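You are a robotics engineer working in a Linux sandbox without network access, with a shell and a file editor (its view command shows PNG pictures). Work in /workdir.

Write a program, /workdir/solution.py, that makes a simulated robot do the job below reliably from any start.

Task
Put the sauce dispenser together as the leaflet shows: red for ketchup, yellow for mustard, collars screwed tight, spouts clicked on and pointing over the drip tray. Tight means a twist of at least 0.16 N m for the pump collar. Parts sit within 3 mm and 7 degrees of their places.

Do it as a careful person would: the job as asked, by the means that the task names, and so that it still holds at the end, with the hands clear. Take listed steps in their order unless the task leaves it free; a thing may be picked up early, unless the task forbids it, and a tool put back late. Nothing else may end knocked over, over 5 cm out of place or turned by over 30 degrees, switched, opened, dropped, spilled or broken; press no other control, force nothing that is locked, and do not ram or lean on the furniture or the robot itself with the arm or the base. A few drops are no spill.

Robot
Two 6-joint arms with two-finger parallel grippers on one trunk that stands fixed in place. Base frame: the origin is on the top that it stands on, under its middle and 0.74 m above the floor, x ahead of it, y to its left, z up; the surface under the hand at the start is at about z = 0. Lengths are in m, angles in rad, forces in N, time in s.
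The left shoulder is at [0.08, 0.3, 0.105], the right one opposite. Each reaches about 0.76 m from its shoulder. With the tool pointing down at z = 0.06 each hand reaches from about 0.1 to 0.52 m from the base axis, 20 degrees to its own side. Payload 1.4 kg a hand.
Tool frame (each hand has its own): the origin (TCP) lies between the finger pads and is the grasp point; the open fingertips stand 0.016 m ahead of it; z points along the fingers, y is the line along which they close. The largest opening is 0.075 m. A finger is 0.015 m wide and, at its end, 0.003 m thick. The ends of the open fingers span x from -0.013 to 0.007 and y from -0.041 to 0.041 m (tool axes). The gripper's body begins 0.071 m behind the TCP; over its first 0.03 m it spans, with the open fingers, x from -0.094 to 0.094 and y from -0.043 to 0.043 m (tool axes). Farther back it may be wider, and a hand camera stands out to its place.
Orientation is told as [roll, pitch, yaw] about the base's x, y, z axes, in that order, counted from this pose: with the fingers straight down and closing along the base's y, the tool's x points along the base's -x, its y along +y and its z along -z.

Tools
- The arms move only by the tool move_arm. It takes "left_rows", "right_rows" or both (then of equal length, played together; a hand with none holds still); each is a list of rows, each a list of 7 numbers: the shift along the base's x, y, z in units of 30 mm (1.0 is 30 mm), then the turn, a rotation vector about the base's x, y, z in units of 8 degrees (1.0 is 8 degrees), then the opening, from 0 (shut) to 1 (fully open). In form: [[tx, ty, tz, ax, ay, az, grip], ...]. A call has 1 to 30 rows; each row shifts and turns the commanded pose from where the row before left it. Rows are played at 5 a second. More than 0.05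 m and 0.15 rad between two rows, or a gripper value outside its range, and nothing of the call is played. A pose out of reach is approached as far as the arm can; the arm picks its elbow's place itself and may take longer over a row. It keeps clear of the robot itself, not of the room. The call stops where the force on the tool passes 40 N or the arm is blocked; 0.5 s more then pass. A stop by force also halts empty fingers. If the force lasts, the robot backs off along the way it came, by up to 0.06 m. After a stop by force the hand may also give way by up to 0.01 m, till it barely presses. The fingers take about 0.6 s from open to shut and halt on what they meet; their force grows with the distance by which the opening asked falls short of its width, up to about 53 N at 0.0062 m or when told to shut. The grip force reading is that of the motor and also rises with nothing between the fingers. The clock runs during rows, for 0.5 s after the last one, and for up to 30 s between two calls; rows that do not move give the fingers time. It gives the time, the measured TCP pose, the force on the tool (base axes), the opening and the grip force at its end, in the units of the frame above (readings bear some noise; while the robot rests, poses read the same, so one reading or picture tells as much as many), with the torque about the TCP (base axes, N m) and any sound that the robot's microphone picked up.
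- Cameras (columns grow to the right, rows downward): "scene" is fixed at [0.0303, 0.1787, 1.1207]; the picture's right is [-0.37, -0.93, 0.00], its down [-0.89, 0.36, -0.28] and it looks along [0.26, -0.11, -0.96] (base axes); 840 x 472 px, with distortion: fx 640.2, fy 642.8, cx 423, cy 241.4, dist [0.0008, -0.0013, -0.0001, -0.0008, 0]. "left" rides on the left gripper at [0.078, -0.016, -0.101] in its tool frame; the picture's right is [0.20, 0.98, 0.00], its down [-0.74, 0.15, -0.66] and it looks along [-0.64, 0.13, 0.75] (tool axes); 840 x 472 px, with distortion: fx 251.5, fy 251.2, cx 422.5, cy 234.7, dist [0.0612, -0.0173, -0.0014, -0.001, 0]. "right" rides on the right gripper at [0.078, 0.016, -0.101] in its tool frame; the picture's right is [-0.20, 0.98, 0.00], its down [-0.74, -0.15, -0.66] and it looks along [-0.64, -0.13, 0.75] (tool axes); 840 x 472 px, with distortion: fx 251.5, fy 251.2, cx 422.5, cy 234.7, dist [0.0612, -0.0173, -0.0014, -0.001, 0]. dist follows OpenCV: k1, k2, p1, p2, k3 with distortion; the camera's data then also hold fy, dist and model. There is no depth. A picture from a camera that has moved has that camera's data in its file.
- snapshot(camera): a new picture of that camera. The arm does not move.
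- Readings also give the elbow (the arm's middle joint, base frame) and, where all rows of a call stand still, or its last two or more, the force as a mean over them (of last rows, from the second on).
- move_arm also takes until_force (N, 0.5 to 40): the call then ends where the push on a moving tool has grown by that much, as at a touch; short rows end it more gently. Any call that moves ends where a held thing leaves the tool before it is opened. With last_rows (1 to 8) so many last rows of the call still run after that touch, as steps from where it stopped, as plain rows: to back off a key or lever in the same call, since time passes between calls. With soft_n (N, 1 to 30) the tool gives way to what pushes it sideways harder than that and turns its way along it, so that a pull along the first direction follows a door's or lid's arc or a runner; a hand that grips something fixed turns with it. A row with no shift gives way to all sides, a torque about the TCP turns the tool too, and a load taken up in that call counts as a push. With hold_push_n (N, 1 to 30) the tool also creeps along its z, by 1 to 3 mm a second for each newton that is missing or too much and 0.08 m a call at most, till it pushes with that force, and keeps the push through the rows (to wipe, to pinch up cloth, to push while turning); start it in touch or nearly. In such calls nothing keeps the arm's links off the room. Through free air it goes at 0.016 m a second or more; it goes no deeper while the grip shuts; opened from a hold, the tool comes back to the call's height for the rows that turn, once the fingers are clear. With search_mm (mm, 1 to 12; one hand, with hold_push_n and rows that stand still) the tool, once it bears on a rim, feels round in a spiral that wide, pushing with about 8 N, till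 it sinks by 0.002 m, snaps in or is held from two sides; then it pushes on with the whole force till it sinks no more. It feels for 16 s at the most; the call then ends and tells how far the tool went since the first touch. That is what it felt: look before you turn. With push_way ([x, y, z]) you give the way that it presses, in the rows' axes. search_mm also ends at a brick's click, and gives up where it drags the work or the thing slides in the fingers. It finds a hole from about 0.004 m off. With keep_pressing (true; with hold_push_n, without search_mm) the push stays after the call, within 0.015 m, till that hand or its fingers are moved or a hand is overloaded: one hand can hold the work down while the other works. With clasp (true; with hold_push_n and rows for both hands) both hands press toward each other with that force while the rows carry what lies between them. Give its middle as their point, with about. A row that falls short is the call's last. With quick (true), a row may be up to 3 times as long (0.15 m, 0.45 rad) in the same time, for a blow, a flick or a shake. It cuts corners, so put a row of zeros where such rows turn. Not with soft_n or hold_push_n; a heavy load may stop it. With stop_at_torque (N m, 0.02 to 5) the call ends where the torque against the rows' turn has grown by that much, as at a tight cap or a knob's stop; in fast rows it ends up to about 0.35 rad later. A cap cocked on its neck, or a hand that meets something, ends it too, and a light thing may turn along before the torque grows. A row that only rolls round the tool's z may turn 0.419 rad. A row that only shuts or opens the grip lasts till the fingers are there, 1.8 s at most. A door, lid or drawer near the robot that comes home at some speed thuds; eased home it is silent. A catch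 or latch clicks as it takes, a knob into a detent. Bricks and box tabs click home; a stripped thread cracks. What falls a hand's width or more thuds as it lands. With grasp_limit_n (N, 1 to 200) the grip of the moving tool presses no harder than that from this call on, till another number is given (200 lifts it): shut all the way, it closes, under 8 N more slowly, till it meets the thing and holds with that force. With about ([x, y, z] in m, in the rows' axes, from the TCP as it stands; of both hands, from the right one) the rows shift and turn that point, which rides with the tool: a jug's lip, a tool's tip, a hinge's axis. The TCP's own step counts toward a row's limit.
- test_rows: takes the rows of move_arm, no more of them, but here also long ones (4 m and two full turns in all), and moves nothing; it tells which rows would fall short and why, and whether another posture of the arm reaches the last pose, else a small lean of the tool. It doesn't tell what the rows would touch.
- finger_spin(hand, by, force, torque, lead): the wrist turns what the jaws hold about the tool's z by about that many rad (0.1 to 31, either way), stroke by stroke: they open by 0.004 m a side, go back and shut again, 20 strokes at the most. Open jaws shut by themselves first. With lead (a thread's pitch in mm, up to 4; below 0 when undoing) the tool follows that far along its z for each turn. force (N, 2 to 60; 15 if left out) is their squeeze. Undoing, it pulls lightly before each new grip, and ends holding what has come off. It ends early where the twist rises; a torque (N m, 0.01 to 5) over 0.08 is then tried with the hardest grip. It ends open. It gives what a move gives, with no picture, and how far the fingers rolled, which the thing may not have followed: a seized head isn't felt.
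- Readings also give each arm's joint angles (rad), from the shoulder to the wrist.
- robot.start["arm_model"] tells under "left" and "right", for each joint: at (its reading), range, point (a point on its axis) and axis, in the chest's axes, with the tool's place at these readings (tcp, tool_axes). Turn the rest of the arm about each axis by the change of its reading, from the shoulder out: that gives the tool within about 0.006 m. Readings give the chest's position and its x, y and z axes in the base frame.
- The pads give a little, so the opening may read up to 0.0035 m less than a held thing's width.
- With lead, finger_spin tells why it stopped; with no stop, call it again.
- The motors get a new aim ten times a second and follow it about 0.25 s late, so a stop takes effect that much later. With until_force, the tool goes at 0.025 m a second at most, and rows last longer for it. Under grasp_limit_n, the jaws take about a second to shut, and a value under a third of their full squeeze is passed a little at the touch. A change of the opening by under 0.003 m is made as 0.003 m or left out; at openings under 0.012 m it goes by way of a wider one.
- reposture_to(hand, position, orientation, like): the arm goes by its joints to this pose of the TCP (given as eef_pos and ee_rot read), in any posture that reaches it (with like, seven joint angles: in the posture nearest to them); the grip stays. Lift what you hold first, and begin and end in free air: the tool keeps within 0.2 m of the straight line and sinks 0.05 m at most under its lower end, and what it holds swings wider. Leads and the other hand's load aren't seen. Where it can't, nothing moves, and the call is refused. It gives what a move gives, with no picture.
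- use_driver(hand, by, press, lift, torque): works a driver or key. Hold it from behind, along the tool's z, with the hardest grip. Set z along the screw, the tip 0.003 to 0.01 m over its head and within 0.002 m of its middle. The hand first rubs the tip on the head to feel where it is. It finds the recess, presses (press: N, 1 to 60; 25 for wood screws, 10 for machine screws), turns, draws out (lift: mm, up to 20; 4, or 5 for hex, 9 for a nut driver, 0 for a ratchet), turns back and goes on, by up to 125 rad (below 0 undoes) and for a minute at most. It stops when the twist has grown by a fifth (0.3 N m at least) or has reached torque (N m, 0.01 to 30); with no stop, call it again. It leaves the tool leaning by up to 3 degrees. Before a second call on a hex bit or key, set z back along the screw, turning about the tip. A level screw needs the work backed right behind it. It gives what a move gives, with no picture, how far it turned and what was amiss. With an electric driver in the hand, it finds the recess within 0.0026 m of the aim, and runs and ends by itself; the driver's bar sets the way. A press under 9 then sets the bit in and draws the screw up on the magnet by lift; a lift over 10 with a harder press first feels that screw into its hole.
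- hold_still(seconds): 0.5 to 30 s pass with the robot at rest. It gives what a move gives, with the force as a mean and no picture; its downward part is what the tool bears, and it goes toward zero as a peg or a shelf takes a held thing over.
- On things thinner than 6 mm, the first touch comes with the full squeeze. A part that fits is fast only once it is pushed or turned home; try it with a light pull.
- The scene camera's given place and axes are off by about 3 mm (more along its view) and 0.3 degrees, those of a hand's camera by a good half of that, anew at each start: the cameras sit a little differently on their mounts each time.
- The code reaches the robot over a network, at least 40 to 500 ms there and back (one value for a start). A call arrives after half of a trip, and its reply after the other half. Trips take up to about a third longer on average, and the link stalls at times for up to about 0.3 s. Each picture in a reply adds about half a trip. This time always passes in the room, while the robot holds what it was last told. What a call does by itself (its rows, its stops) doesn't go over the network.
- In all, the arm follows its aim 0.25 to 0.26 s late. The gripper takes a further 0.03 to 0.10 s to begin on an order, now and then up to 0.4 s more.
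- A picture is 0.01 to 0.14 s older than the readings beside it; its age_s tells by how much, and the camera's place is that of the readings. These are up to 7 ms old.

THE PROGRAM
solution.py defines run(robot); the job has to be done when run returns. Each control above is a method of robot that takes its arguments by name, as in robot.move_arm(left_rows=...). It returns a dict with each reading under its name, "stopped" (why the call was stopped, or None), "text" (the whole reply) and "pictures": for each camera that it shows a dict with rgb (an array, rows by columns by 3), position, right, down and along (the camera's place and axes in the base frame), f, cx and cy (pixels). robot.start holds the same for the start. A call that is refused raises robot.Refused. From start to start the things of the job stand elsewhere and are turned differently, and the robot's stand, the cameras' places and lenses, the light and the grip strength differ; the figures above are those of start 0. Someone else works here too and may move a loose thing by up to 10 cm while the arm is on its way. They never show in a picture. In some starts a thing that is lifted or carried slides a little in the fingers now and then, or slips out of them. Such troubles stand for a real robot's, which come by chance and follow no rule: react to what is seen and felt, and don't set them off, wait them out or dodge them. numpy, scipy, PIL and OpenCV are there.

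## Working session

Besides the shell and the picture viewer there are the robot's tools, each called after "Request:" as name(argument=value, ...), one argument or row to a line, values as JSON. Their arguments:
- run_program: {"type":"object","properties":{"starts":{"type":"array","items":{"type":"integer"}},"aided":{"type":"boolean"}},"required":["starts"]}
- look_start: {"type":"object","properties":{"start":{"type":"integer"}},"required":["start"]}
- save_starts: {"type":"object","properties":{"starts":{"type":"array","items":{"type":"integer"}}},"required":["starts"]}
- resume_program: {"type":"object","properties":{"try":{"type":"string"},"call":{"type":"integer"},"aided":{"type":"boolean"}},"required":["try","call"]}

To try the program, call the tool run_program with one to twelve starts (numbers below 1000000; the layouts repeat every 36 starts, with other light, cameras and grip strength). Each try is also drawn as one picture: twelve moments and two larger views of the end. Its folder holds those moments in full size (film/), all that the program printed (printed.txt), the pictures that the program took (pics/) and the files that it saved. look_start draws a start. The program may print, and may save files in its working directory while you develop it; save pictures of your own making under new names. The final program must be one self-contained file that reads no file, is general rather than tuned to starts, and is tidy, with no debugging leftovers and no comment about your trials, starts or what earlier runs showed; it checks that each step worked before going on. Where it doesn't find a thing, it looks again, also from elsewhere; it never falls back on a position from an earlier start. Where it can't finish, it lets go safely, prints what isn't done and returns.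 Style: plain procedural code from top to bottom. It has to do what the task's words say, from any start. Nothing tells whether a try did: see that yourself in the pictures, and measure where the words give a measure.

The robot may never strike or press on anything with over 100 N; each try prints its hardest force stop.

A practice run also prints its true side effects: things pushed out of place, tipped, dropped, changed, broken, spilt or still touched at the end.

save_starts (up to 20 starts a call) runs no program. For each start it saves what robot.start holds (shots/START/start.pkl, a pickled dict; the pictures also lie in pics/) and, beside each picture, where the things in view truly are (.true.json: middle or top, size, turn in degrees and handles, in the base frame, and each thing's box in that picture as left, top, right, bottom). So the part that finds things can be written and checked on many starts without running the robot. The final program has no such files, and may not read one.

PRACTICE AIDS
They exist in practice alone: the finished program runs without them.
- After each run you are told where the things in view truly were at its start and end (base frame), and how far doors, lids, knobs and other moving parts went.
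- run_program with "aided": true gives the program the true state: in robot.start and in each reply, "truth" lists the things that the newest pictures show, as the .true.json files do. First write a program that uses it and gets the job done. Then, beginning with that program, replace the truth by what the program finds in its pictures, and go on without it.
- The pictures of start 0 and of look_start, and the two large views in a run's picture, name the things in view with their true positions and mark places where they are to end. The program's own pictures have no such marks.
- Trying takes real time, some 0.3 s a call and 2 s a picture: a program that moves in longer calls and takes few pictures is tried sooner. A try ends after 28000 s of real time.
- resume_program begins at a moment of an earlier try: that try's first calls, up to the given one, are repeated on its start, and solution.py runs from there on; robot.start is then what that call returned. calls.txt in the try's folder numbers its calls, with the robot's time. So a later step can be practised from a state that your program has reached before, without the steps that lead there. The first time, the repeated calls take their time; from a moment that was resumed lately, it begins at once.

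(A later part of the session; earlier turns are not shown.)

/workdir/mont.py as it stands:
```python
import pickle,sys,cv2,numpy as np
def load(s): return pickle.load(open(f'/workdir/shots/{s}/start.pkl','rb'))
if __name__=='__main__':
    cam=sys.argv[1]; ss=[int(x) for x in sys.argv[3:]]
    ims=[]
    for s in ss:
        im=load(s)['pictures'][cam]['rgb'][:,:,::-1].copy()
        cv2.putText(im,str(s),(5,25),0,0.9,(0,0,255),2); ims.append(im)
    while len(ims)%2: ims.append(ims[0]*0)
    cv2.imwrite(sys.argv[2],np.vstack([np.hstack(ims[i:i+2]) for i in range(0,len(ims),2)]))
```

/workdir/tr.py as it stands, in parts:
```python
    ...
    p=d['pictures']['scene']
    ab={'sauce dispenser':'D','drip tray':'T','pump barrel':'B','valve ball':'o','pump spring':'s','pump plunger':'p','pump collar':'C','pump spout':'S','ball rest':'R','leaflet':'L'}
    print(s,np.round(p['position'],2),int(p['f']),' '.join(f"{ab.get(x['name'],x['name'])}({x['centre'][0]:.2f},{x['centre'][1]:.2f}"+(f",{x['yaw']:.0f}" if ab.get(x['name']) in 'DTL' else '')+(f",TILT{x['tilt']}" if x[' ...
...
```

View /workdir/v/a.png

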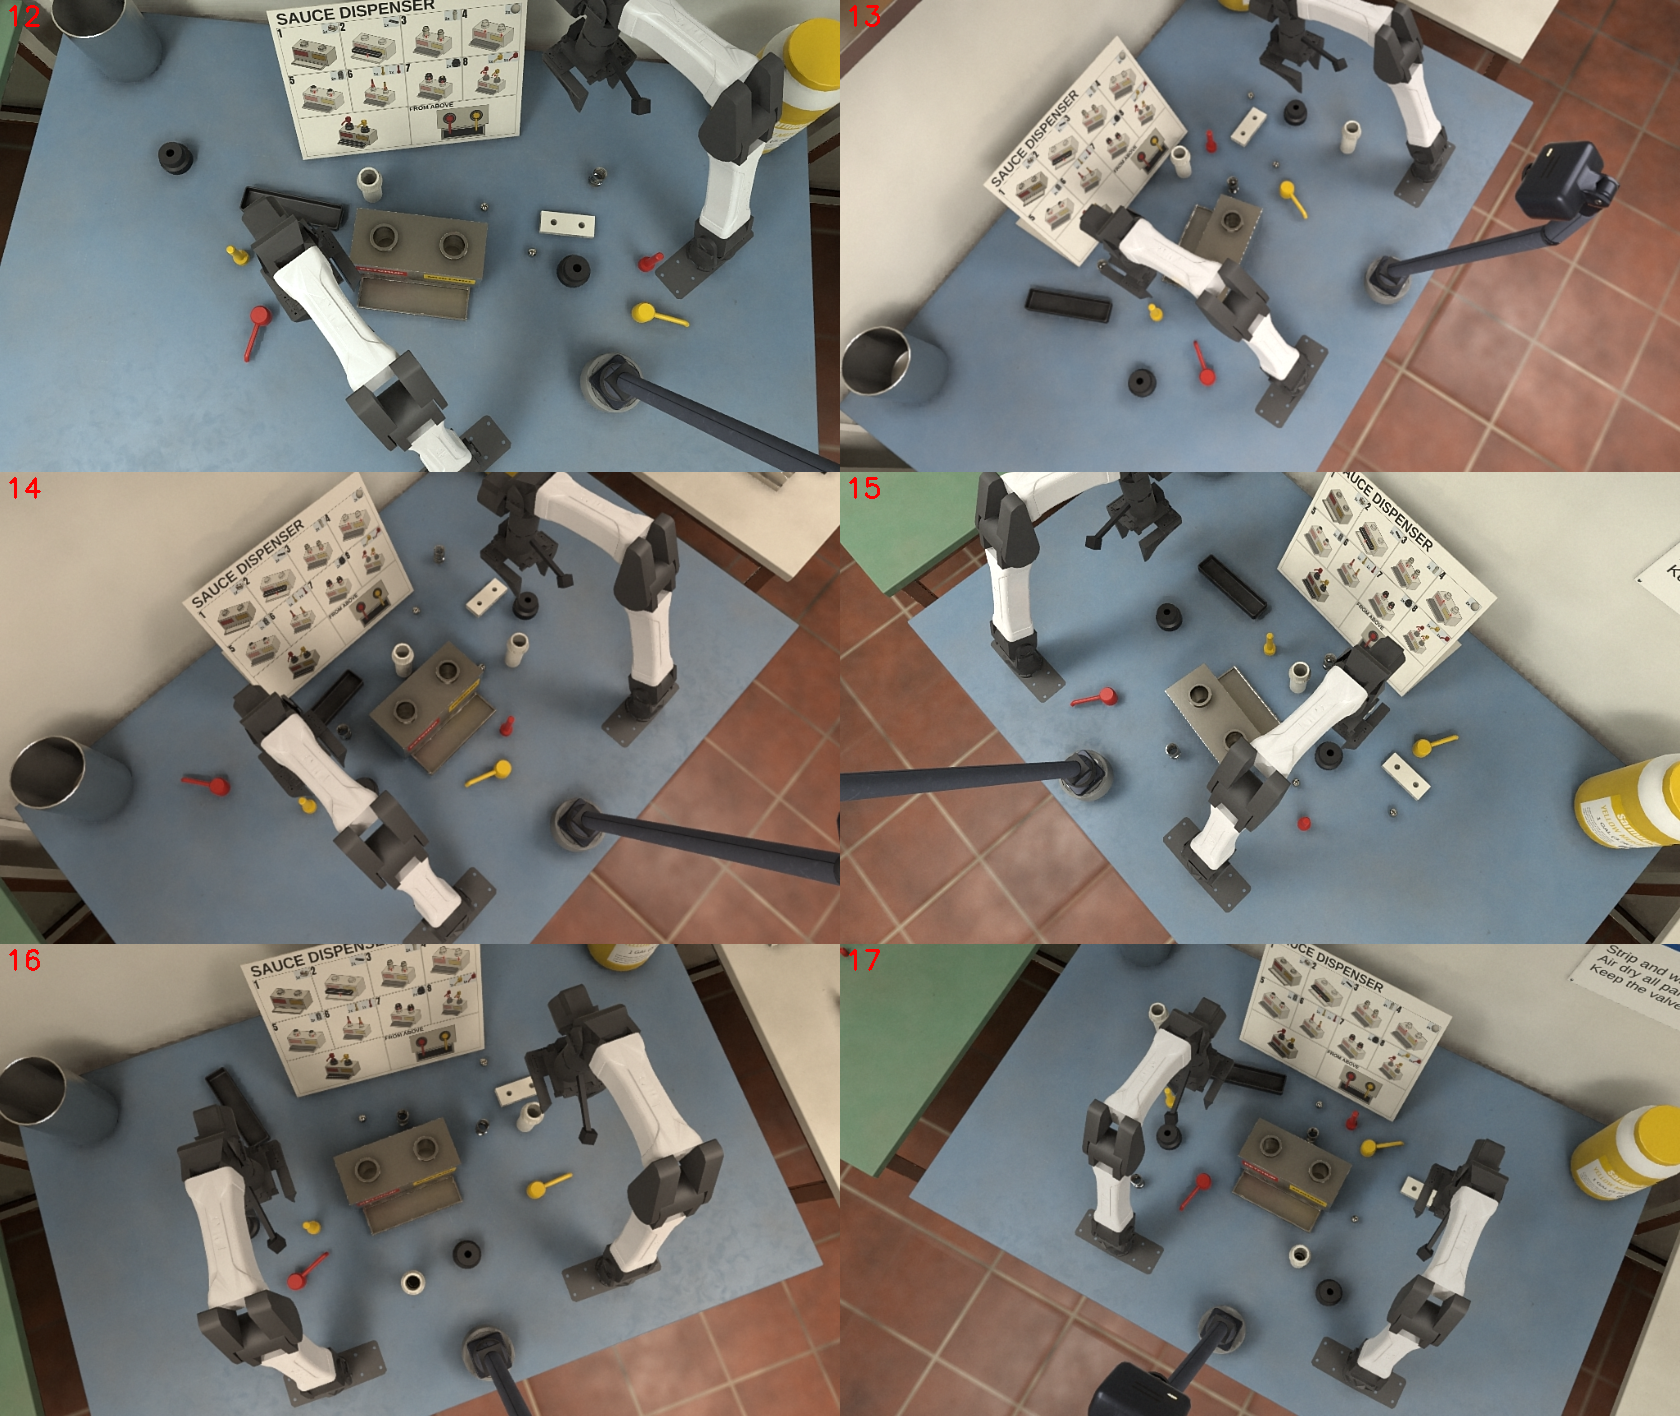

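```bash
cd /workdir; python3 mont.py scene v/a.png 24 25 26 27 28 29; python3 mont.py scene v/c.png 30 31 32 33 34 35; python3 -c "
import cv2
from mont import load
im=load(12)['pictures']['scene']['rgb'][:,:,::-1]
cv2.imwrite('v/l.png',cv2.resize(im[0:170,260:540],None,fx=5,fy=5,interpolation=cv2.INTER_CUBIC))"
```

```text
(no output)
```

View /workdir/v/l.png

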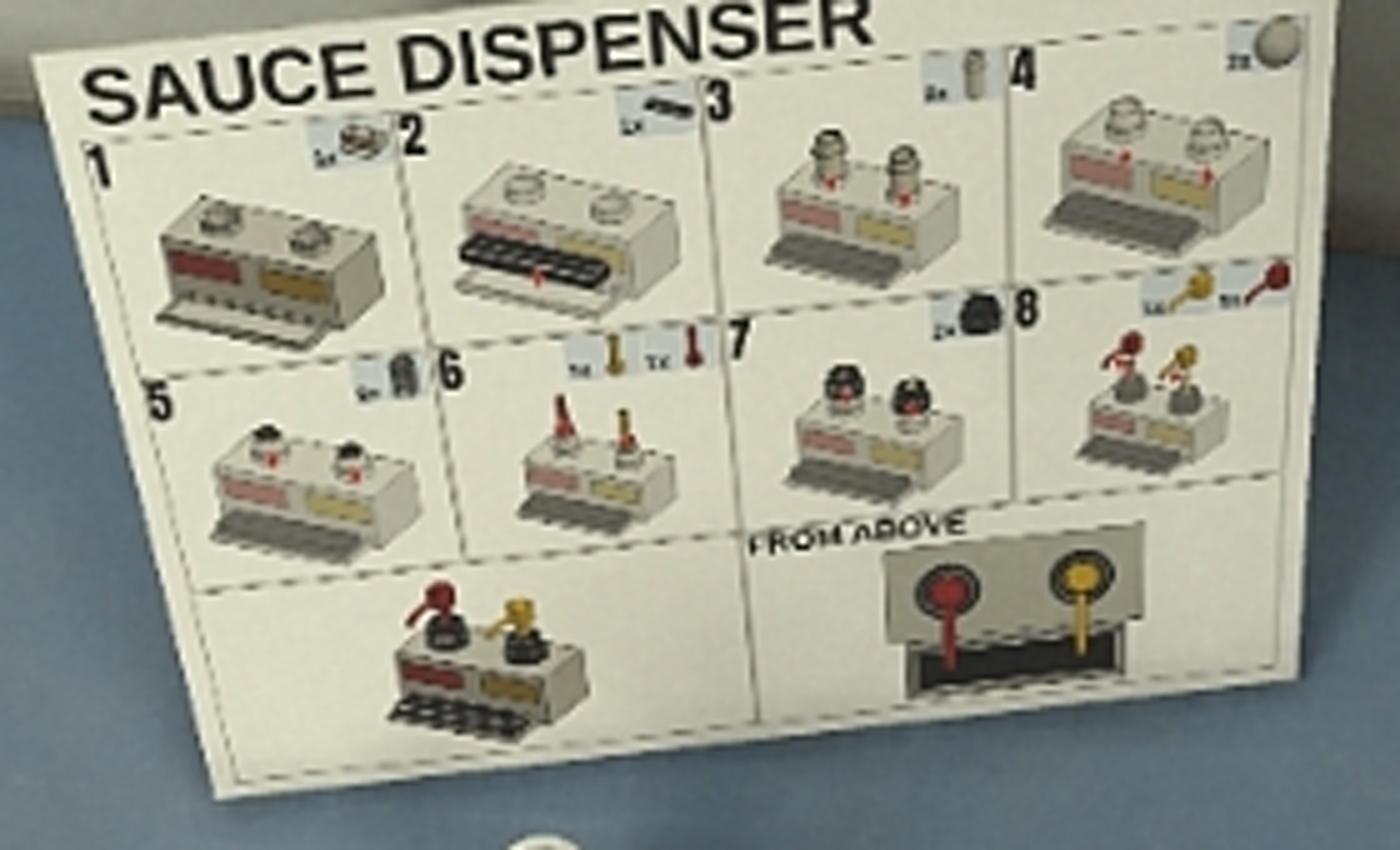

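View /workdir/v/c.png

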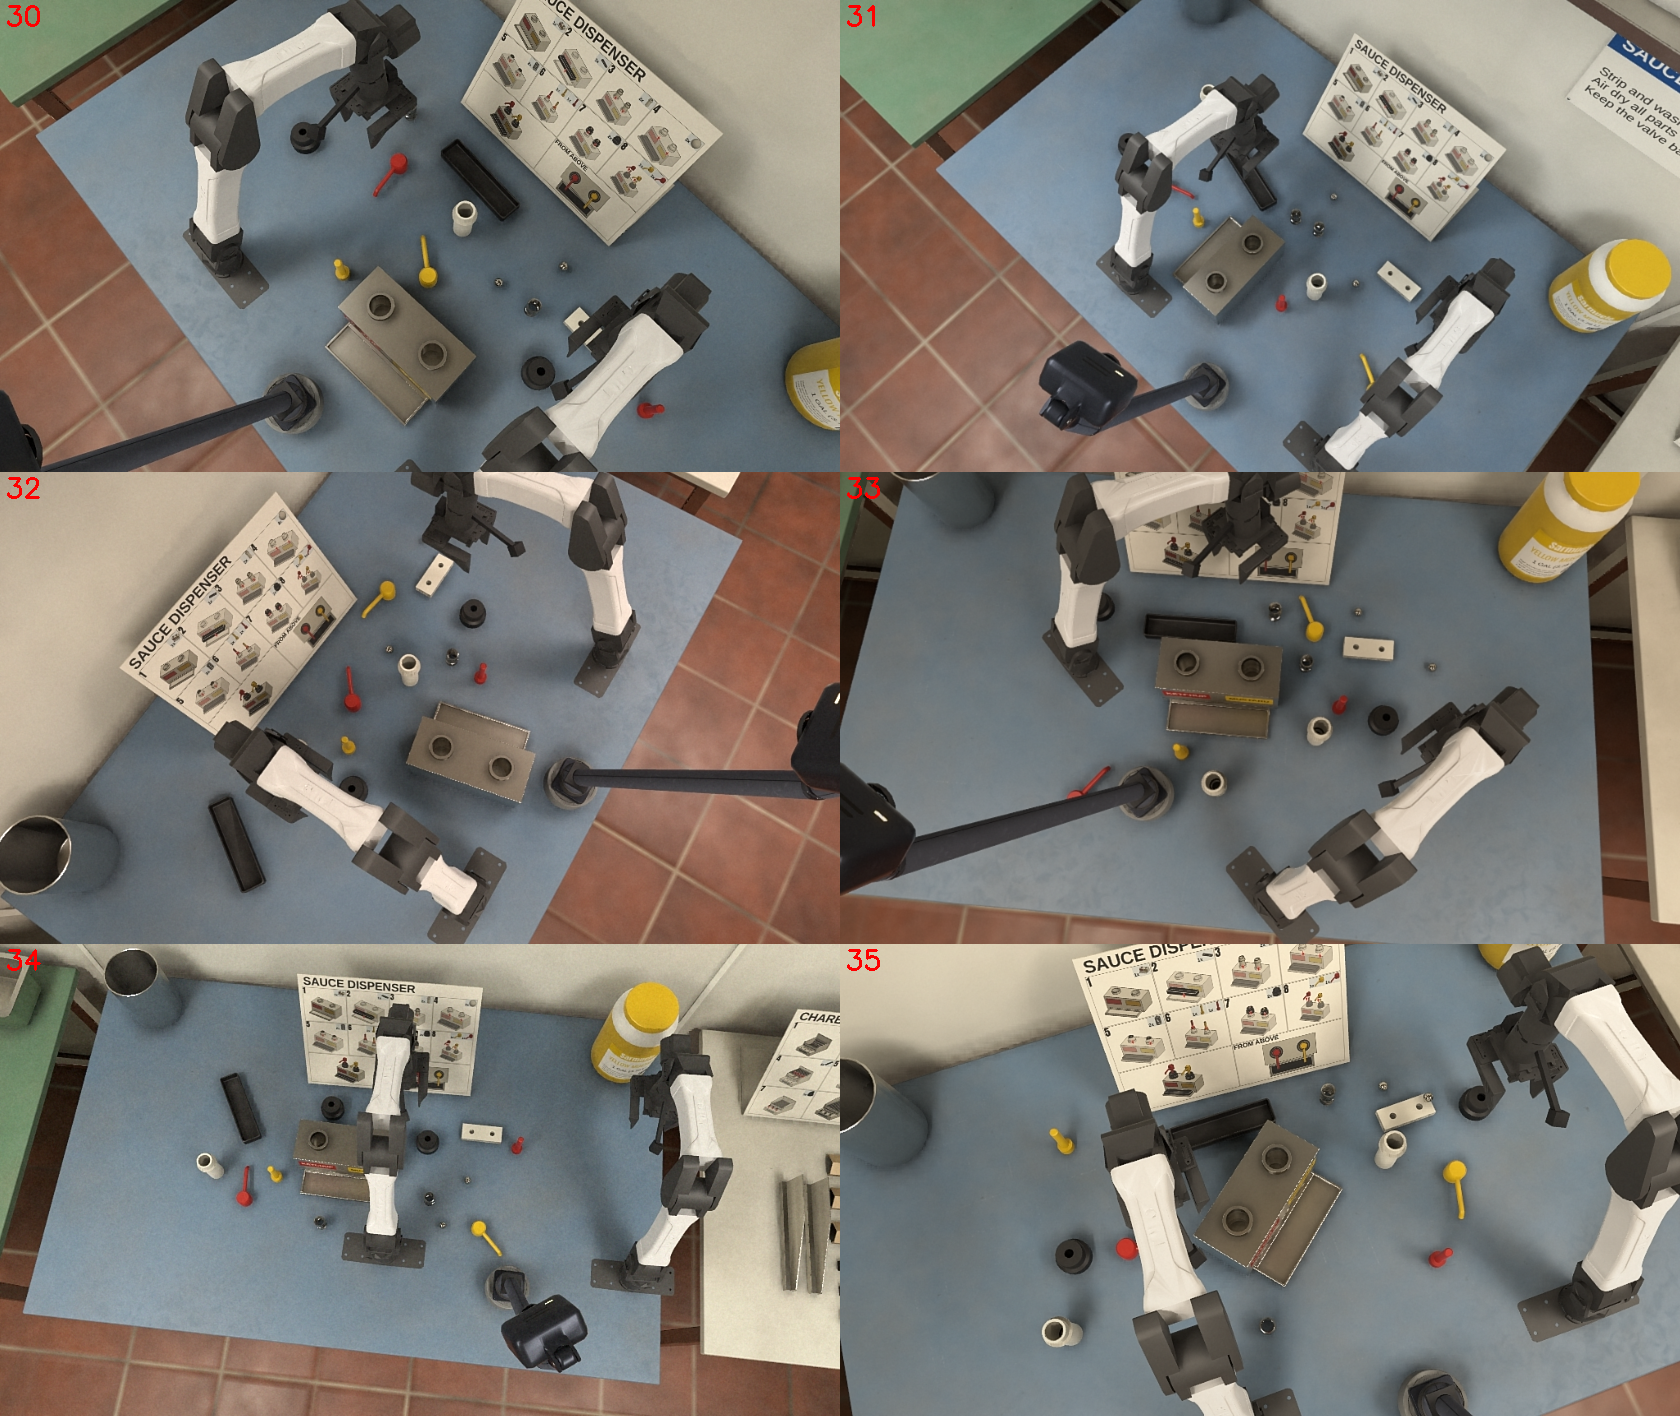

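Request:
look_start(
  start=4,
)

```text
time: 0.0
left_eef_pos: [0.3994, 0.2927, 0.118]
left_ee_rot: [-0.021, -0.012, 0.009]
left_force: [0.4, -0.2, 0.4]
left_torque: [0.0, 0.0, 0.03]
left_opening: 0.075
left_grasp_force: 0.0
left_joint angles: [0.009, 0.424, 0.0, 1.335, 1.37, 1.55, 0.017]
left_elbow: [0.1881, 0.2988, 0.3459]
right_eef_pos: [0.3999, -0.2933, 0.1221]
right_ee_rot: [0.016, 0.007, -0.008]
right_force: [-0.2, 0.3, -0.1]
right_torque: [0.01, -0.02, 0.03]
right_opening: 0.075
right_grasp_force: 0.1
right_joint angles: [0.009, 0.445, 0.0, 1.29, 1.412, 1.555, 0.017]
right_elbow: [0.1939, -0.299, 0.3429]
chest position: [0.0001, -0.0, 0.1051]
chest axes: [[1.0, 0.0, 0.0], [0.0, 1.0, 0.0], [0.0, 0.0, 1.0]]
pictures: runs/003_start4/pics/000_scene.png, runs/003_start4/pics/000_right.png, runs/003_start4/pics/000_left.png
```

```bash
cd /workdir; ls -R runs | head; cat > maps.py <<'E'
import json,numpy as np,cv2
def draw(s,S=420):
    im=np.full((int(1.15*S),int(1.5*S),3),255,np.uint8)
    f=lambda x,y:(int((0.85-y)*S),int((0.95-x)*S))
    for y in (.3,-.3):
        cv2.circle(im,f(.06,y),int(.045*S),(0,0,0),-1)
        for r in (.15,.5,.6): cv2.circle(im,f(.06,y),int(r*S),(220,220,220),1)
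    cv2.circle(im,f(0,0),int(.05*S),(90,0,0),-1)
    seen={}
    for c in ('scene','left','right'):
        for x in json.load(open(f'shots/{s}/pics/000_{c}.true.json'))['things']:
            seen[(x['name'],tuple(x['centre']))]=x
    col={'sauce dispenser':(100,100,100),'drip tray':(0,0,0),'pump barrel':(200,150,0),'valve ball':(0,160,0),'pump spring':(200,0,200),'pump plunger':(0,0,255),'pump collar':(0,0,0),'pump spout':(0,140,255),'ball rest':(150,150,150)}
    for x in seen.values():
        a=np.radians(x['yaw']);u=np.array([np.cos(a),np.sin(a)]);v=np.array([-u[1],u[0]]);c=np.array(x['centre'][:2]);sx,sy,_=x['size']
        k=col.get(x['name'],(180,180,255))
        if abs(sx-sy)<.01: cv2.circle(im,f(*c),int(sx/2*S),k,-1)
        else:
            cv2.polylines(im,[np.array([f(*(c+i*sx/2*u+j*sy/2*v)) for i,j in((1,1),(1,-1),(-1,-1),(-1,1))])],True,k,2)
            cv2.line(im,f(*c),f(*(c-v*sy/2)),k,1)
    cv2.putText(im,str(s),(5,25),0,0.9,(0,0,255),2); cv2.rectangle(im,(0,0),(im.shape[1]-1,im.shape[0]-1),(0,0,0))
    return im
for k in range(3):
    ims=[draw(s,300) for s in range(k*12,k*12+12)]
    cv2.imwrite(f'v/m{k}.png',np.vstack([np.hstack(ims[i:i+4]) for i in range(0,12,4)]))
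E
python3 maps.py
```

```text
runs:
003_start4

runs/003_start4:
pics

runs/003_start4/pics:
000_left.json
000_left.png
000_right.json
```

View /workdir/runs/003_start4/pics/000_scene.png

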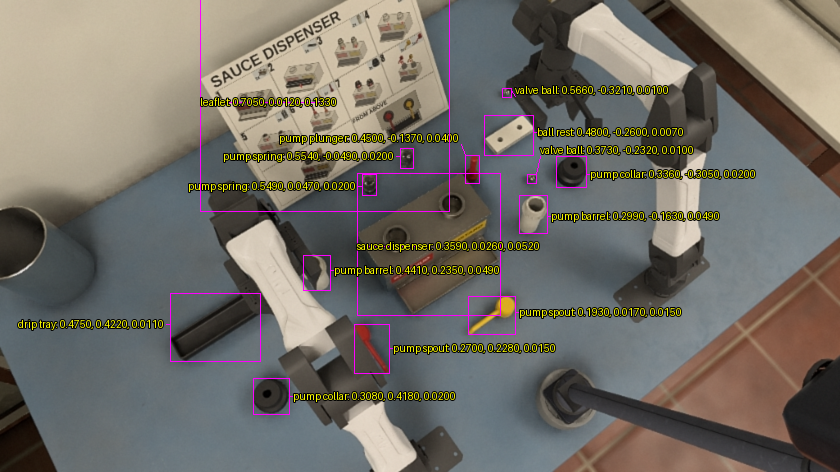

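View /workdir/v/m0.png

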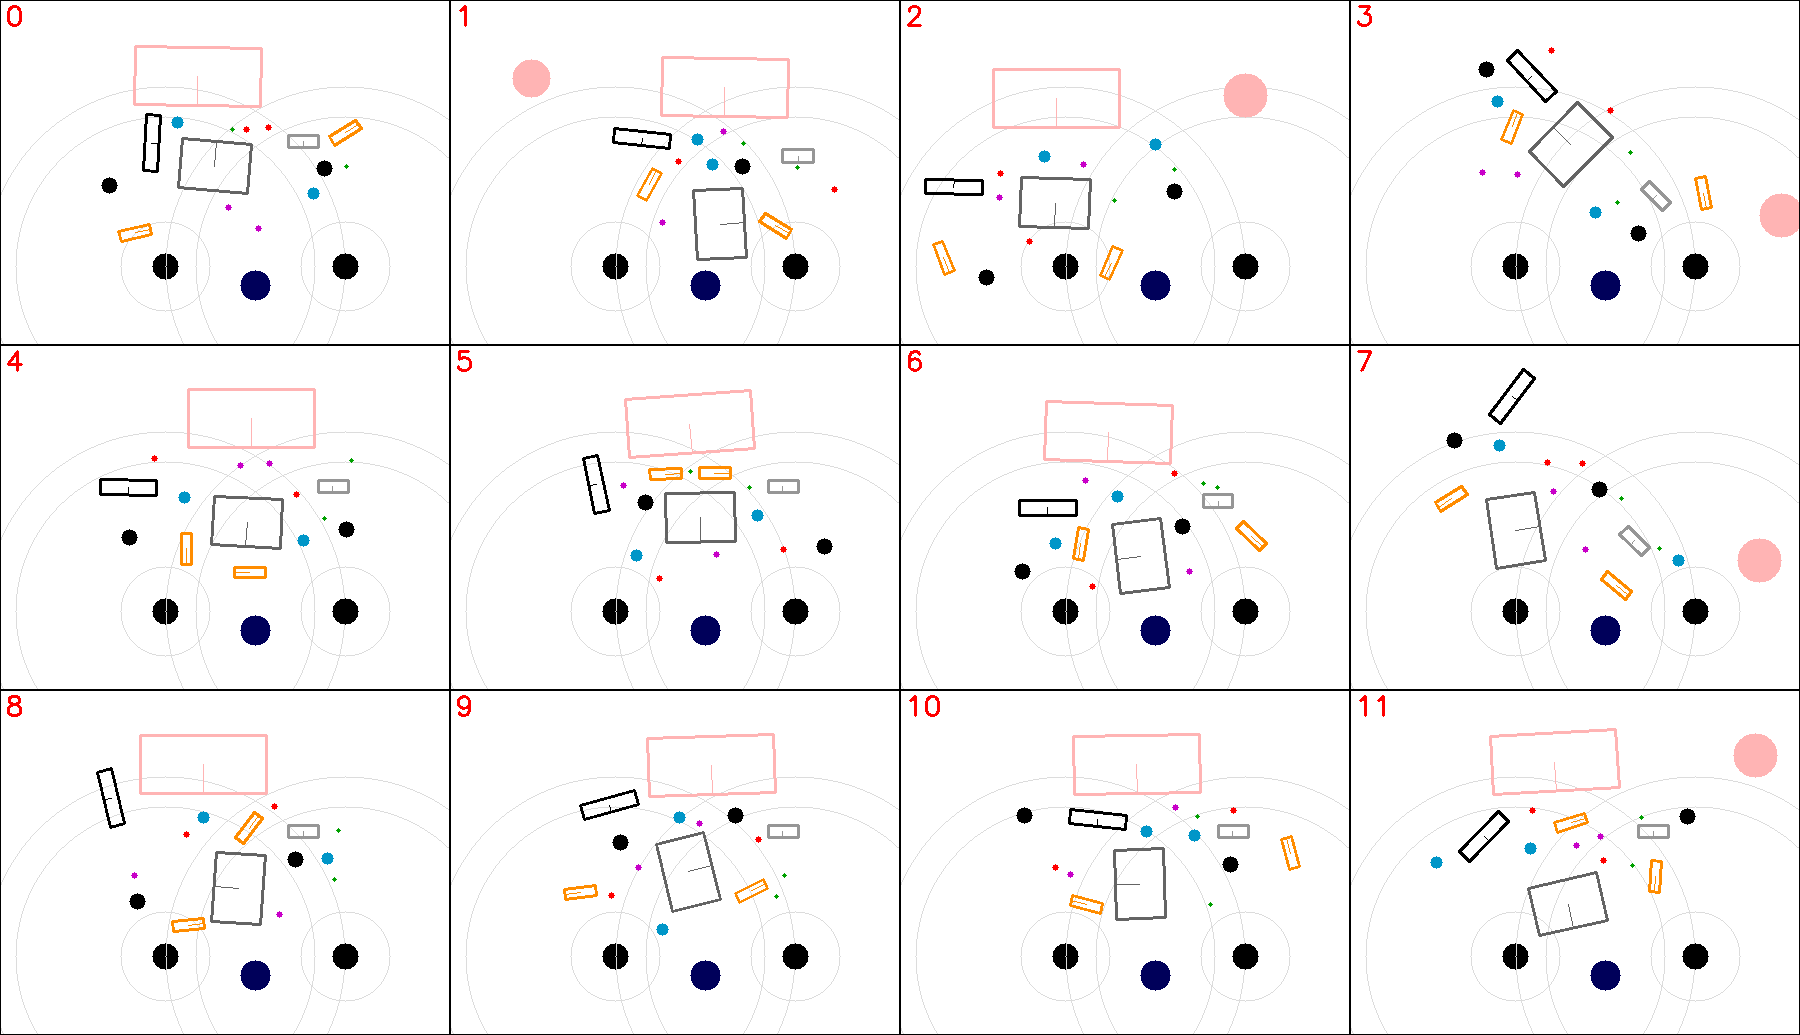

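View /workdir/v/m1.png

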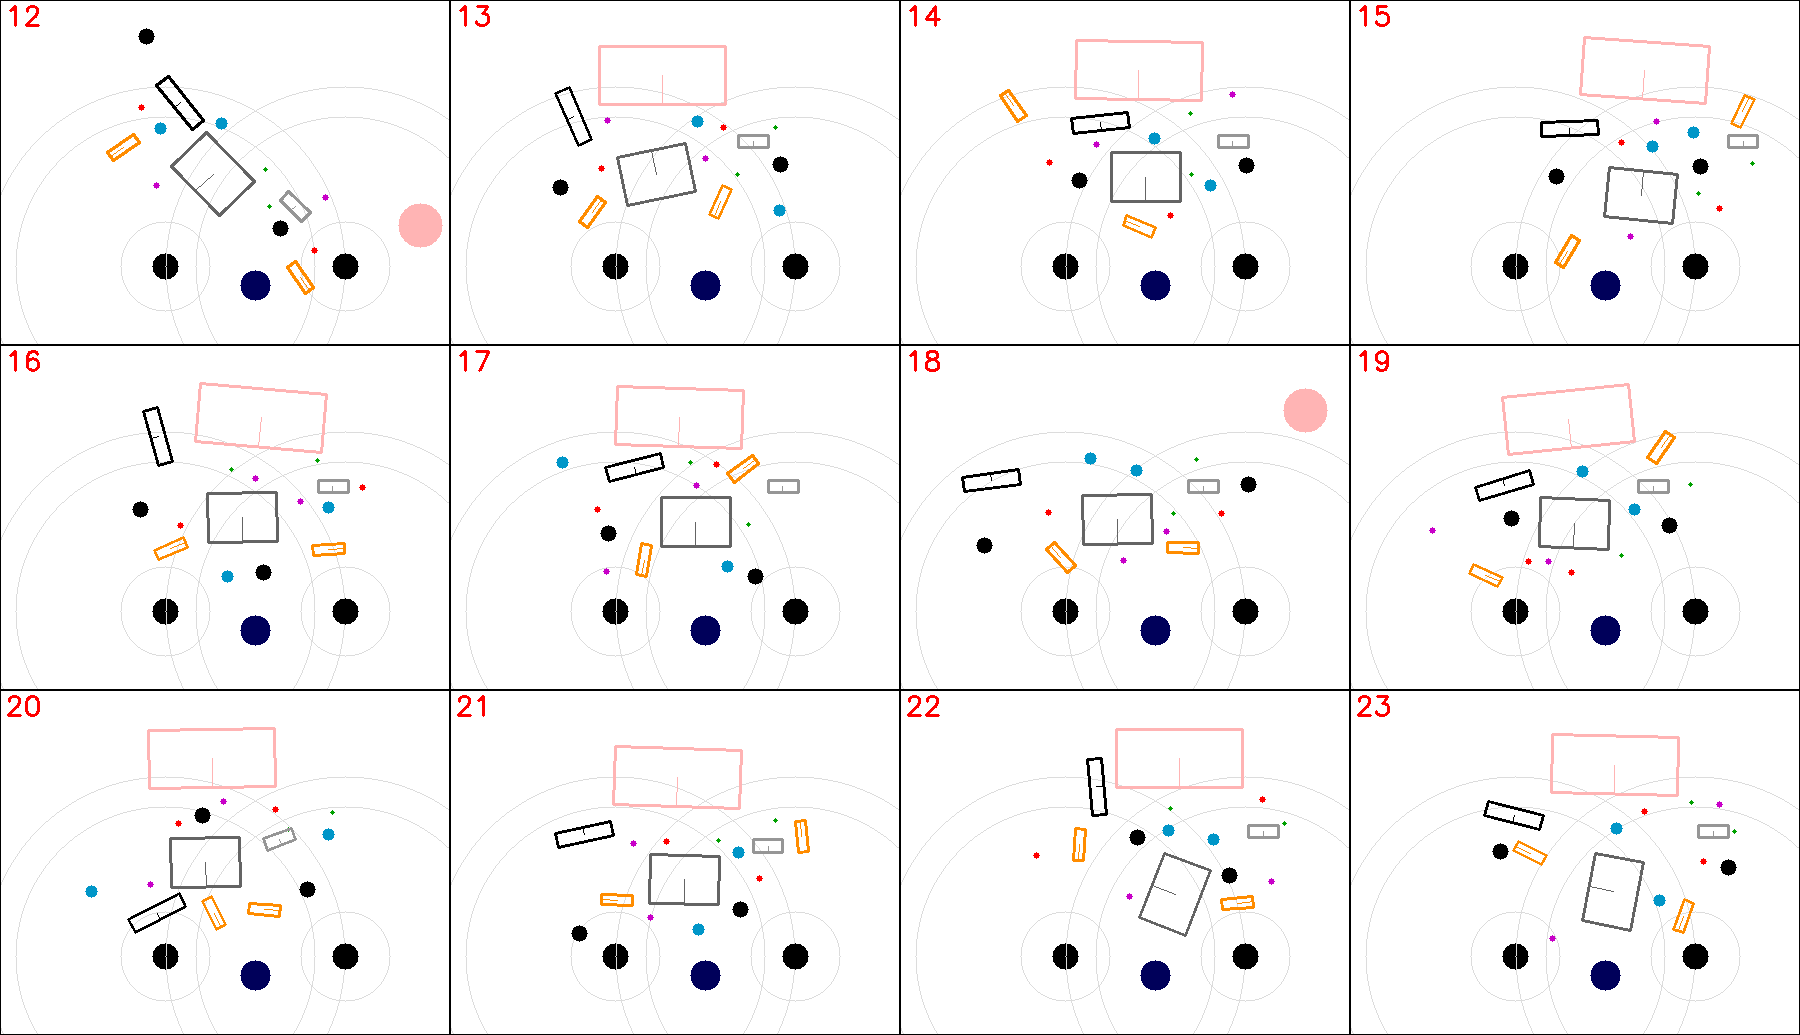

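View /workdir/v/m2.png

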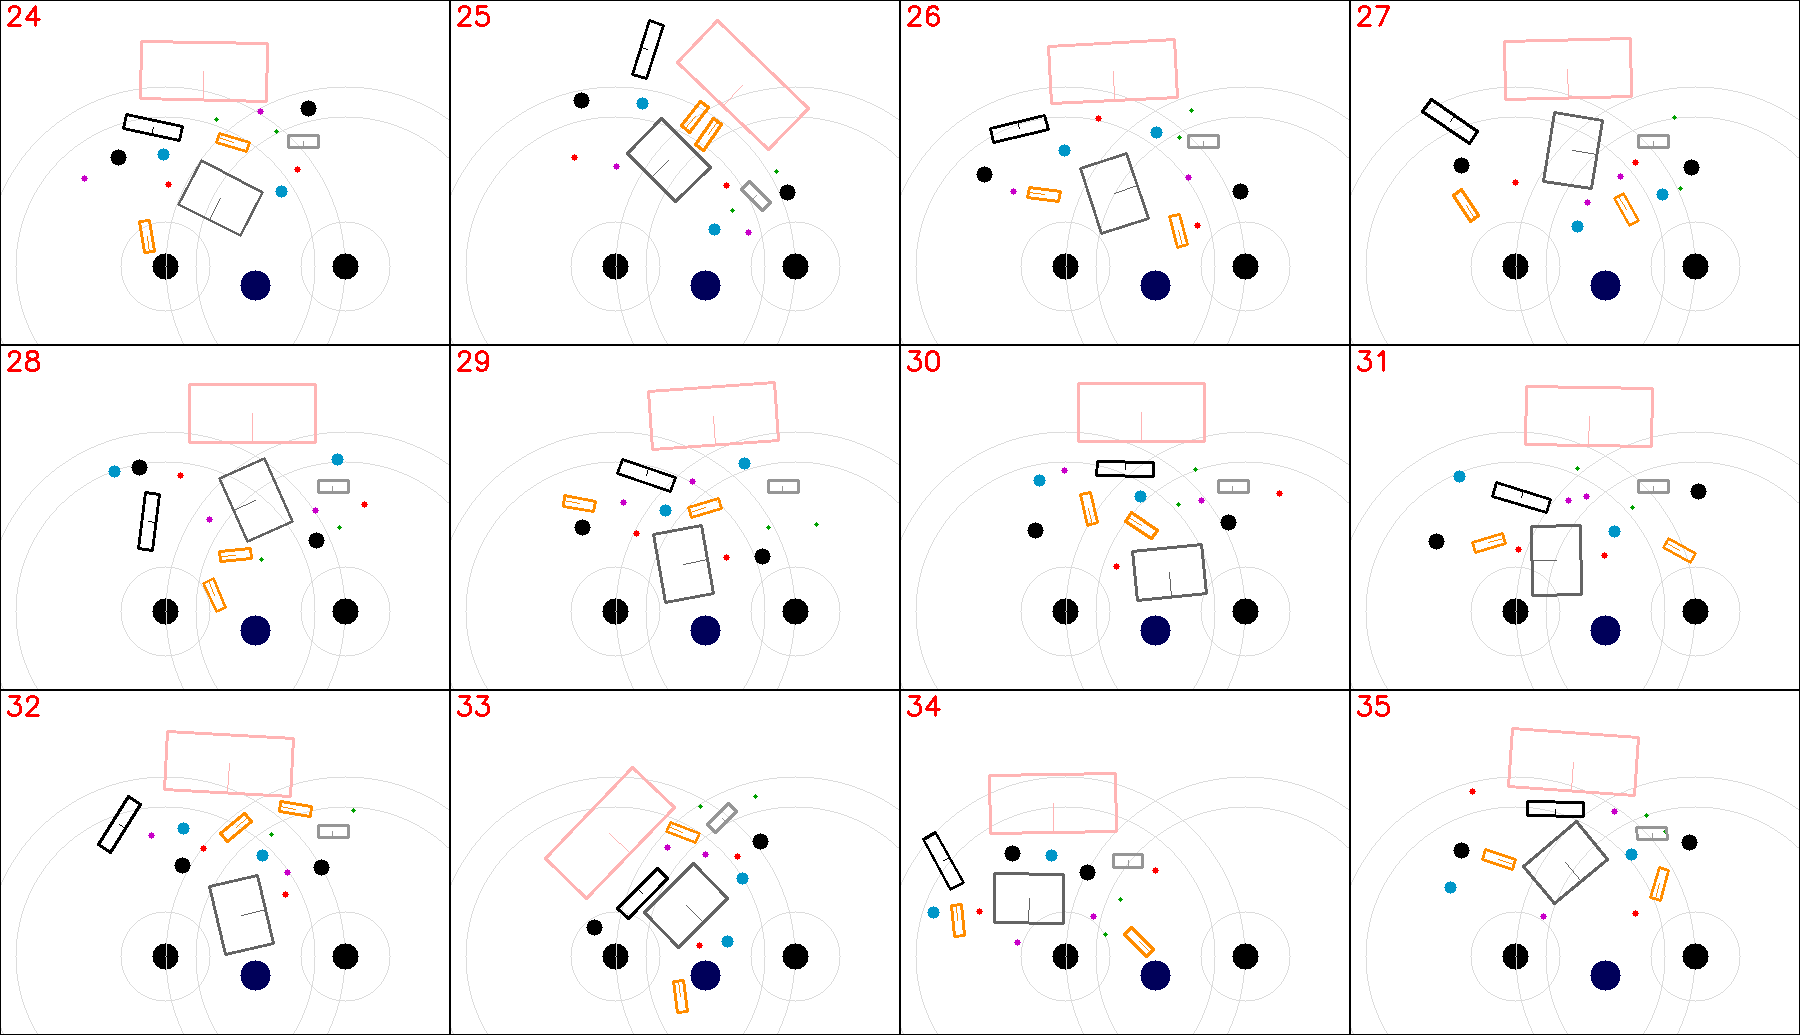

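```bash
cd /workdir; cat > solution.py <<'E'
import numpy as np, pickle, time, os
def run(robot):
    print(os.getcwd(), [m for m in dir(robot) if not m.startswith('_')])
    log=[]
    def show(tag,r):
        print(tag,r['time'],r['left_eef_pos'],r['left_ee_rot'],r['left_force'],r['stopped'],list(r.get('pictures',{})), round(time.time()-t0,2)); log.append((tag,r))
    t0=time.time()
    show('start',robot.start)
    r=robot.move_arm(left_rows=[[0,0,0,0,0,0,1]]); show('zero',r); print(r['text']); print(r.keys())
    r=robot.move_arm(left_rows=[[0,0,0,0,0,0,1]]); show('zero',r)
    r=robot.move_arm(left_rows=[[0,0,1,0,0,0,1]]*4); show('up120',r)
    r=robot.hold_still(seconds=1); show('hold',r)
    for i in range(6):
        r=robot.move_arm(left_rows=[[0,-1/30,0,0,0,0,1]]); show('y-1',r)
    for i in range(6):
        r=robot.move_arm(left_rows=[[1/30,0,0,0,0,0,1]]); show('x+1',r)
    for i in range(6):
        r=robot.move_arm(left_rows=[[0,0,-1/30,0,0,0,1]]); show('z-1',r)
    r=robot.move_arm(left_rows=[[0,-1,0,0,0,0,1]]*6); show('y-180',r)
    r=robot.snapshot(camera='left'); show('snap',r); print(r['text']); print(r.keys()); print(r.get('truth'))
    r=robot.test_rows(left_rows=[[10,0,0,0,0,0,1]]); print(r)
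    r=robot.snapshot(camera='scene'); show('snap',r)
    pickle.dump(log,open('log.pkl','wb'))
E
```

```text
(no output)
```

Request:
run_program(
  starts=[4],
  aided=true,
)

```text
start 4: the program crashed; ended at 19 s after 24 calls; force stops 0; side effects: none; picture: runs/004_start4/film.png
truly, at the start (base frame, m): sauce dispenser middle [0.359, 0.026, 0.052], turned -93.0 degrees; drip tray middle [0.475, 0.422, 0.011], turned -91.0 degrees; pump barrel middle [0.441, 0.235, 0.049], turned -127.0 degrees; valve ball middle [0.373, -0.232, 0.01], turned -28.0 degrees; pump spring middle [0.549, 0.047, 0.02], turned -149.0 degrees; pump plunger middle [0.45, -0.137, 0.04], turned 153.0 degrees; pump barrel middle [0.299, -0.163, 0.049], turned 106.0 degrees; valve ball middle [0.566, -0.321, 0.01], turned 70.0 degrees; pump spring middle [0.554, -0.049, 0.02], turned 123.0 degrees; pump plunger middle [0.572, 0.335, 0.04], turned -34.0 degrees; pump collar middle [0.308, 0.418, 0.02], turned -39.0 degrees; pump spout middle [0.27, 0.228, 0.015], turned -89.0 degrees; pump collar middle [0.336, -0.305, 0.02], turned 110.0 degrees; pump spout middle [0.193, 0.017, 0.015], turned 180.0 degrees; ball rest middle [0.48, -0.26, 0.007], turned -90.0 degrees; leaflet middle [0.705, 0.012, 0.133], turned -90.0 degrees
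truly, at the end (base frame, m): sauce dispenser middle [0.359, 0.026, 0.052], turned -93.0 degrees; drip tray middle [0.475, 0.422, 0.011], turned -91.0 degrees; pump barrel middle [0.441, 0.235, 0.049], turned -127.0 degrees; valve ball middle [0.373, -0.232, 0.01], turned -28.0 degrees; pump spring middle [0.549, 0.047, 0.02], turned -149.0 degrees; pump plunger middle [0.45, -0.137, 0.04], turned 153.0 degrees; pump barrel middle [0.299, -0.163, 0.049], turned 106.0 degrees; valve ball middle [0.566, -0.321, 0.01], turned 70.0 degrees; pump spring middle [0.554, -0.049, 0.02], turned 123.0 degrees; pump plunger middle [0.572, 0.335, 0.04], turned -34.0 degrees; pump collar middle [0.308, 0.418, 0.02], turned -39.0 degrees; pump spout middle [0.27, 0.228, 0.015], turned -89.0 degrees; pump collar middle [0.336, -0.305, 0.02], turned 110.0 degrees; pump spout middle [0.193, 0.017, 0.015], turned 180.0 degrees; ball rest middle [0.48, -0.26, 0.007], turned -90.0 degrees; leaflet middle [0.705, 0.012, 0.133], turned -90.0 degrees
011] [-4.5, 0.2, -2.1] None [] 0.66
hold 4.1 [0.4, 0.2931, 0.1589] [-0.023, -0.037, 0.01] [-3.5, -0.7, -1.9] None [] 2.69
y-1 4.9 [0.4001, 0.2927, 0.1589] [-0.023, -0.037, 0.009] [-3.6, 0.5, -1.2] None [] 2.91
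y-1 5.7 [0.3998, 0.2921, 0.1592] [-0.023, -0.035, 0.007] [-3.6, -0.2, -2.6] None [] 3.12
y-1 6.5 [0.3999, 0.2916, 0.1592] [-0.023, -0.037, 0.007] [-2.8, 1.1, -3.0] None [] 3.55
y-1 7.2 [0.3996, 0.2914, 0.1591] [-0.022, -0.035, 0.007] [-4.9, -0.2, -2.6] None [] 3.74
y-1 8.0 [0.3996, 0.2912, 0.1591] [-0.023, -0.035, 0.005] [-3.8, 0.3, -2.5] None [] 3.94
y-1 8.8 [0.3997, 0.2909, 0.1591] [-0.023, -0.035, 0.005] [-5.0, 0.0, -2.4] None [] 4.14
x+1 9.5 [0.3997, 0.2909, 0.1591] [-0.023, -0.035, 0.005] [-4.6, 0.7, -2.3] None [] 4.32
x+1 10.3 [0.3997, 0.2899, 0.1585] [-0.023, -0.033, 0.005] [-5.7, 0.0, -2.8] None [] 4.52
x+1 11.0 [0.4007, 0.2896, 0.1587] [-0.023, -0.033, 0.005] [-4.6, 0.3, -2.4] None [] 4.72
x+1 11.8 [0.4011, 0.2896, 0.1582] [-0.023, -0.031, 0.005] [-6.2, 0.7, -3.3] None [] 5.1
x+1 12.6 [0.4024, 0.2897, 0.1588] [-0.023, -0.035, 0.005] [-5.9, 0.8, -3.0] None [] 5.3
x+1 13.3 [0.4027, 0.2896, 0.1588] [-0.024, -0.037, 0.005] [-4.8, -0.2, -1.8] None [] 5.5
z-1 14.1 [0.4029, 0.2896, 0.1588] [-0.024, -0.037, 0.005] [-5.3, 0.4, -2.1] None [] 5.69
z-1 14.8 [0.4029, 0.2895, 0.1588] [-0.024, -0.037, 0.005] [-5.6, 0.7, -2.2] None [] 5.89
z-1 15.6 [0.4033, 0.2895, 0.1573] [-0.023, -0.031, 0.007] [-5.5, 0.2, -3.7] None [] 6.08
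z-1 16.4 [0.4034, 0.2894, 0.1573] [-0.023, -0.031, 0.007] [-5.4, 1.0, -2.0] None [] 6.26
z-1 17.1 [0.4034, 0.2893, 0.1573] [-0.023, -0.031, 0.007] [-4.5, 1.0, -3.1] None [] 6.64
z-1 17.9 [0.4036, 0.2893, 0.1573] [-0.023, -0.031, 0.007] [-4.5, 1.2, -1.5] None [] 6.81
y-180 19.2 [0.4012, 0.1775, 0.1509] [-0.038, -0.03, -0.01] [-5.5, 2.5, -3.3] None [] 7.13
Traceback (most recent call last):
  File "solution.py", line 20, in run
    r=robot.snapshot(camera='left'); show('snap',r); print(r['text']); print(r.keys()); print(r.get('truth'))
                                     ~~~~^^^^^^^^^^
  File "solution.py", line 6, in show
    print(tag,r['time'],r['left_eef_pos'],r['left_ee_rot'],r['left_force'],r['stopped'],list(r.get('pictures',{})), round(time.time()-t0,2)); log.append((tag,r))
              ~^^^^^^^^
KeyError: 'time'
```

```bash
cd /workdir; ls -R runs/004_start4 | head -40; head -c 3500 runs/004_start4/printed.txt; head -8 runs/004_start4/calls.txt
```

```text
runs/004_start4:
calls.txt
film
film.png
pics
printed.txt
solution.py

runs/004_start4/film:
00_0s.png
01_0s.png
02_6s.png
03_6s.png
04_6s.png
05_11s.png
06_11s.png
07_16s.png
08_16s.png
09_16s.png
10_19s.png
11_19s.png

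runs/004_start4/pics:
000_left.json
000_left.png
000_right.json
000_right.png
000_scene.json
000_scene.png
027_left.json
027_left.png
/workdir/runs/004_start4 ['Refused', 'start']
start 0.0 [0.3994, 0.2927, 0.118] [-0.021, -0.012, 0.009] [0.4, -0.2, 0.4] None ['scene', 'right', 'left'] 0.0
zero 0.8 [0.3994, 0.2924, 0.1179] [-0.022, -0.013, 0.009] [-0.6, -0.1, -0.2] None [] 0.23
time: 0.8
left_eef_pos: [0.3994, 0.2924, 0.1179]
left_ee_rot: [-0.022, -0.013, 0.009]
left_force: [-0.6, -0.1, -0.2]
left_mean force: [0.04, -0.24, 0.01]
left_torque: [-0.01, -0.02, 0.01]
left_opening: 0.075
left_grasp_force: 0.0
left_joint angles: [0.009, 0.424, 0.0, 1.335, 1.37, 1.548, 0.017]
left_elbow: [0.1881, 0.2988, 0.3459]
right_eef_pos: [0.4, -0.2929, 0.1221]
right_ee_rot: [0.016, 0.005, -0.007]
right_force: [0.5, 1.0, -1.3]
right_mean force: [0.07, -0.33, 0.13]
right_torque: [0.02, 0.02, -0.01]
right_opening: 0.075
right_grasp_force: 0.0
right_joint angles: [0.01, 0.445, 0.0, 1.29, 1.41, 1.555, 0.017]
right_elbow: [0.1939, -0.299, 0.3429]
left joints allow a turn about the tool's z of: [2.094, -2.094]
chest position: [0.0001, -0.0, 0.1051]
chest axes: [[1.0, 0.0, 0.0], [0.0, 1.0, 0.0], [0.0, 0.0, 1.0]]
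dict_keys(['stopped', 'text', 'time', 'left_eef_pos', 'left_ee_rot', 'left_force', 'left_mean force', 'left_torque', 'left_opening', 'left_grasp_force', 'left_joint angles', 'left_elbow', 'right_eef_pos', 'right_ee_rot', 'right_force', 'right_mean force', 'right_torque', 'right_opening', 'right_grasp_force', 'right_joint angles', 'right_elbow', "left joints allow a turn about the tool's z of", 'chest position', 'chest axes', 'truth', 'pictures'])
zero 1.6 [0.3994, 0.2924, 0.1179] [-0.022, -0.013, 0.009] [-0.4, -0.2, -1.7] None [] 0.41
up120 2.5 [0.4019, 0.293, 0.1587] [-0.023, -0.046, 0.011] [-4.5, 0.2, -2.1] None [] 0.66
hold 4.1 [0.4, 0.2931, 0.1589] [-0.023, -0.037, 0.01] [-3.5, -0.7, -1.9] None [] 2.69
y-1 4.9 [0.4001, 0.2927, 0.1589] [-0.023, -0.037, 0.009] [-3.6, 0.5, -1.2] None [] 2.91
y-1 5.7 [0.3998, 0.2921, 0.1592] [-0.023, -0.035, 0.007] [-3.6, -0.2, -2.6] None [] 3.12
y-1 6.5 [0.3999, 0.2916, 0.1592] [-0.023, -0.037, 0.007] [-2.8, 1.1, -3.0] None [] 3.55
y-1 7.2 [0.3996, 0.2914, 0.1591] [-0.022, -0.035, 0.007] [-4.9, -0.2, -2.6] None [] 3.74
y-1 8.0 [0.3996, 0.2912, 0.1591] [-0.023, -0.035, 0.005] [-3.8, 0.3, -2.5] None [] 3.94
y-1 8.8 [0.3997, 0.2909, 0.1591] [-0.023, -0.035, 0.005] [-5.0, 0.0, -2.4] None [] 4.14
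x+1 9.5 [0.3997, 0.2909, 0.1591] [-0.023, -0.035, 0.005] [-4.6, 0.7, -2.3] None [] 4.32
x+1 10.3 [0.3997, 0.2899, 0.1585] [-0.023, -0.033, 0.005] [-5.7, 0.0, -2.8] None [] 4.52
x+1 11.0 [0.4007, 0.2896, 0.1587] [-0.023, -0.033, 0.005] [-4.6, 0.3, -2.4] None [] 4.72
x+1 11.8 [0.4011, 0.2896, 0.1582] [-0.023, -0.031, 0.005] [-6.2, 0.7, -3.3] None [] 5.1
x+1 12.6 [0.4024, 0.2897, 0.1588] [-0.023, -0.035, 0.005] [-5.9, 0.8, -3.0] None [] 5.3
x+1 13.3 [0.4027, 0.2896, 0.1588] [-0.024, -0.037, 0.005] [-4.8, -0.2, -1.8] None [] 5.5
z-1 14.1 [0.4029, 0.2896, 0.1588] [-0.024, -0.037, 0.005] [-5.3, 0.4, -2.1] None [] 5.69
z-1 14.8 [0.4029, 0.2895, 0.1588] [-0.024, -0.037, 0.005] [-5.6, 0.7, -2.2] None [] 5.89
z-1 15.6 [0.4033, 0.2895, 0.1573] [-0.023, -0.031, 0.007] [-5.5, 0.2, -3.7] None [] 6.08
z-1 16.4 [0.4034, 0.2894, 0.1573] [-0.023, -0.031, 0.007] [-5.4, 1.0, -2.0] None [] 6.26
z-1 17.1 [0.4034, 0.2893, 0.1573] [-0.023, -0.031, 0.007] [-4.5, 1.0, -3.1] None [] 6.64
z-1 17.9 [0.4036, 0.2893, 0.1573] [-0.023, -0.031, 0.007] [-4.5, 1.2, -1.5] None [] 6.81
y-180 19.2 [0.4012, 0.1775, 0.1509] [-0.038, -0.03, -0.01] [-5.5, 2.5, -3.3] None [] 7.13
Traceback (most recent call 1 0.8 s move_arm
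2 1.6 s move_arm
3 2.5 s move_arm
4 4.1 s hold_still
5 4.9 s move_arm
6 5.7 s move_arm
7 6.5 s move_arm
8 7.2 s move_arm
```

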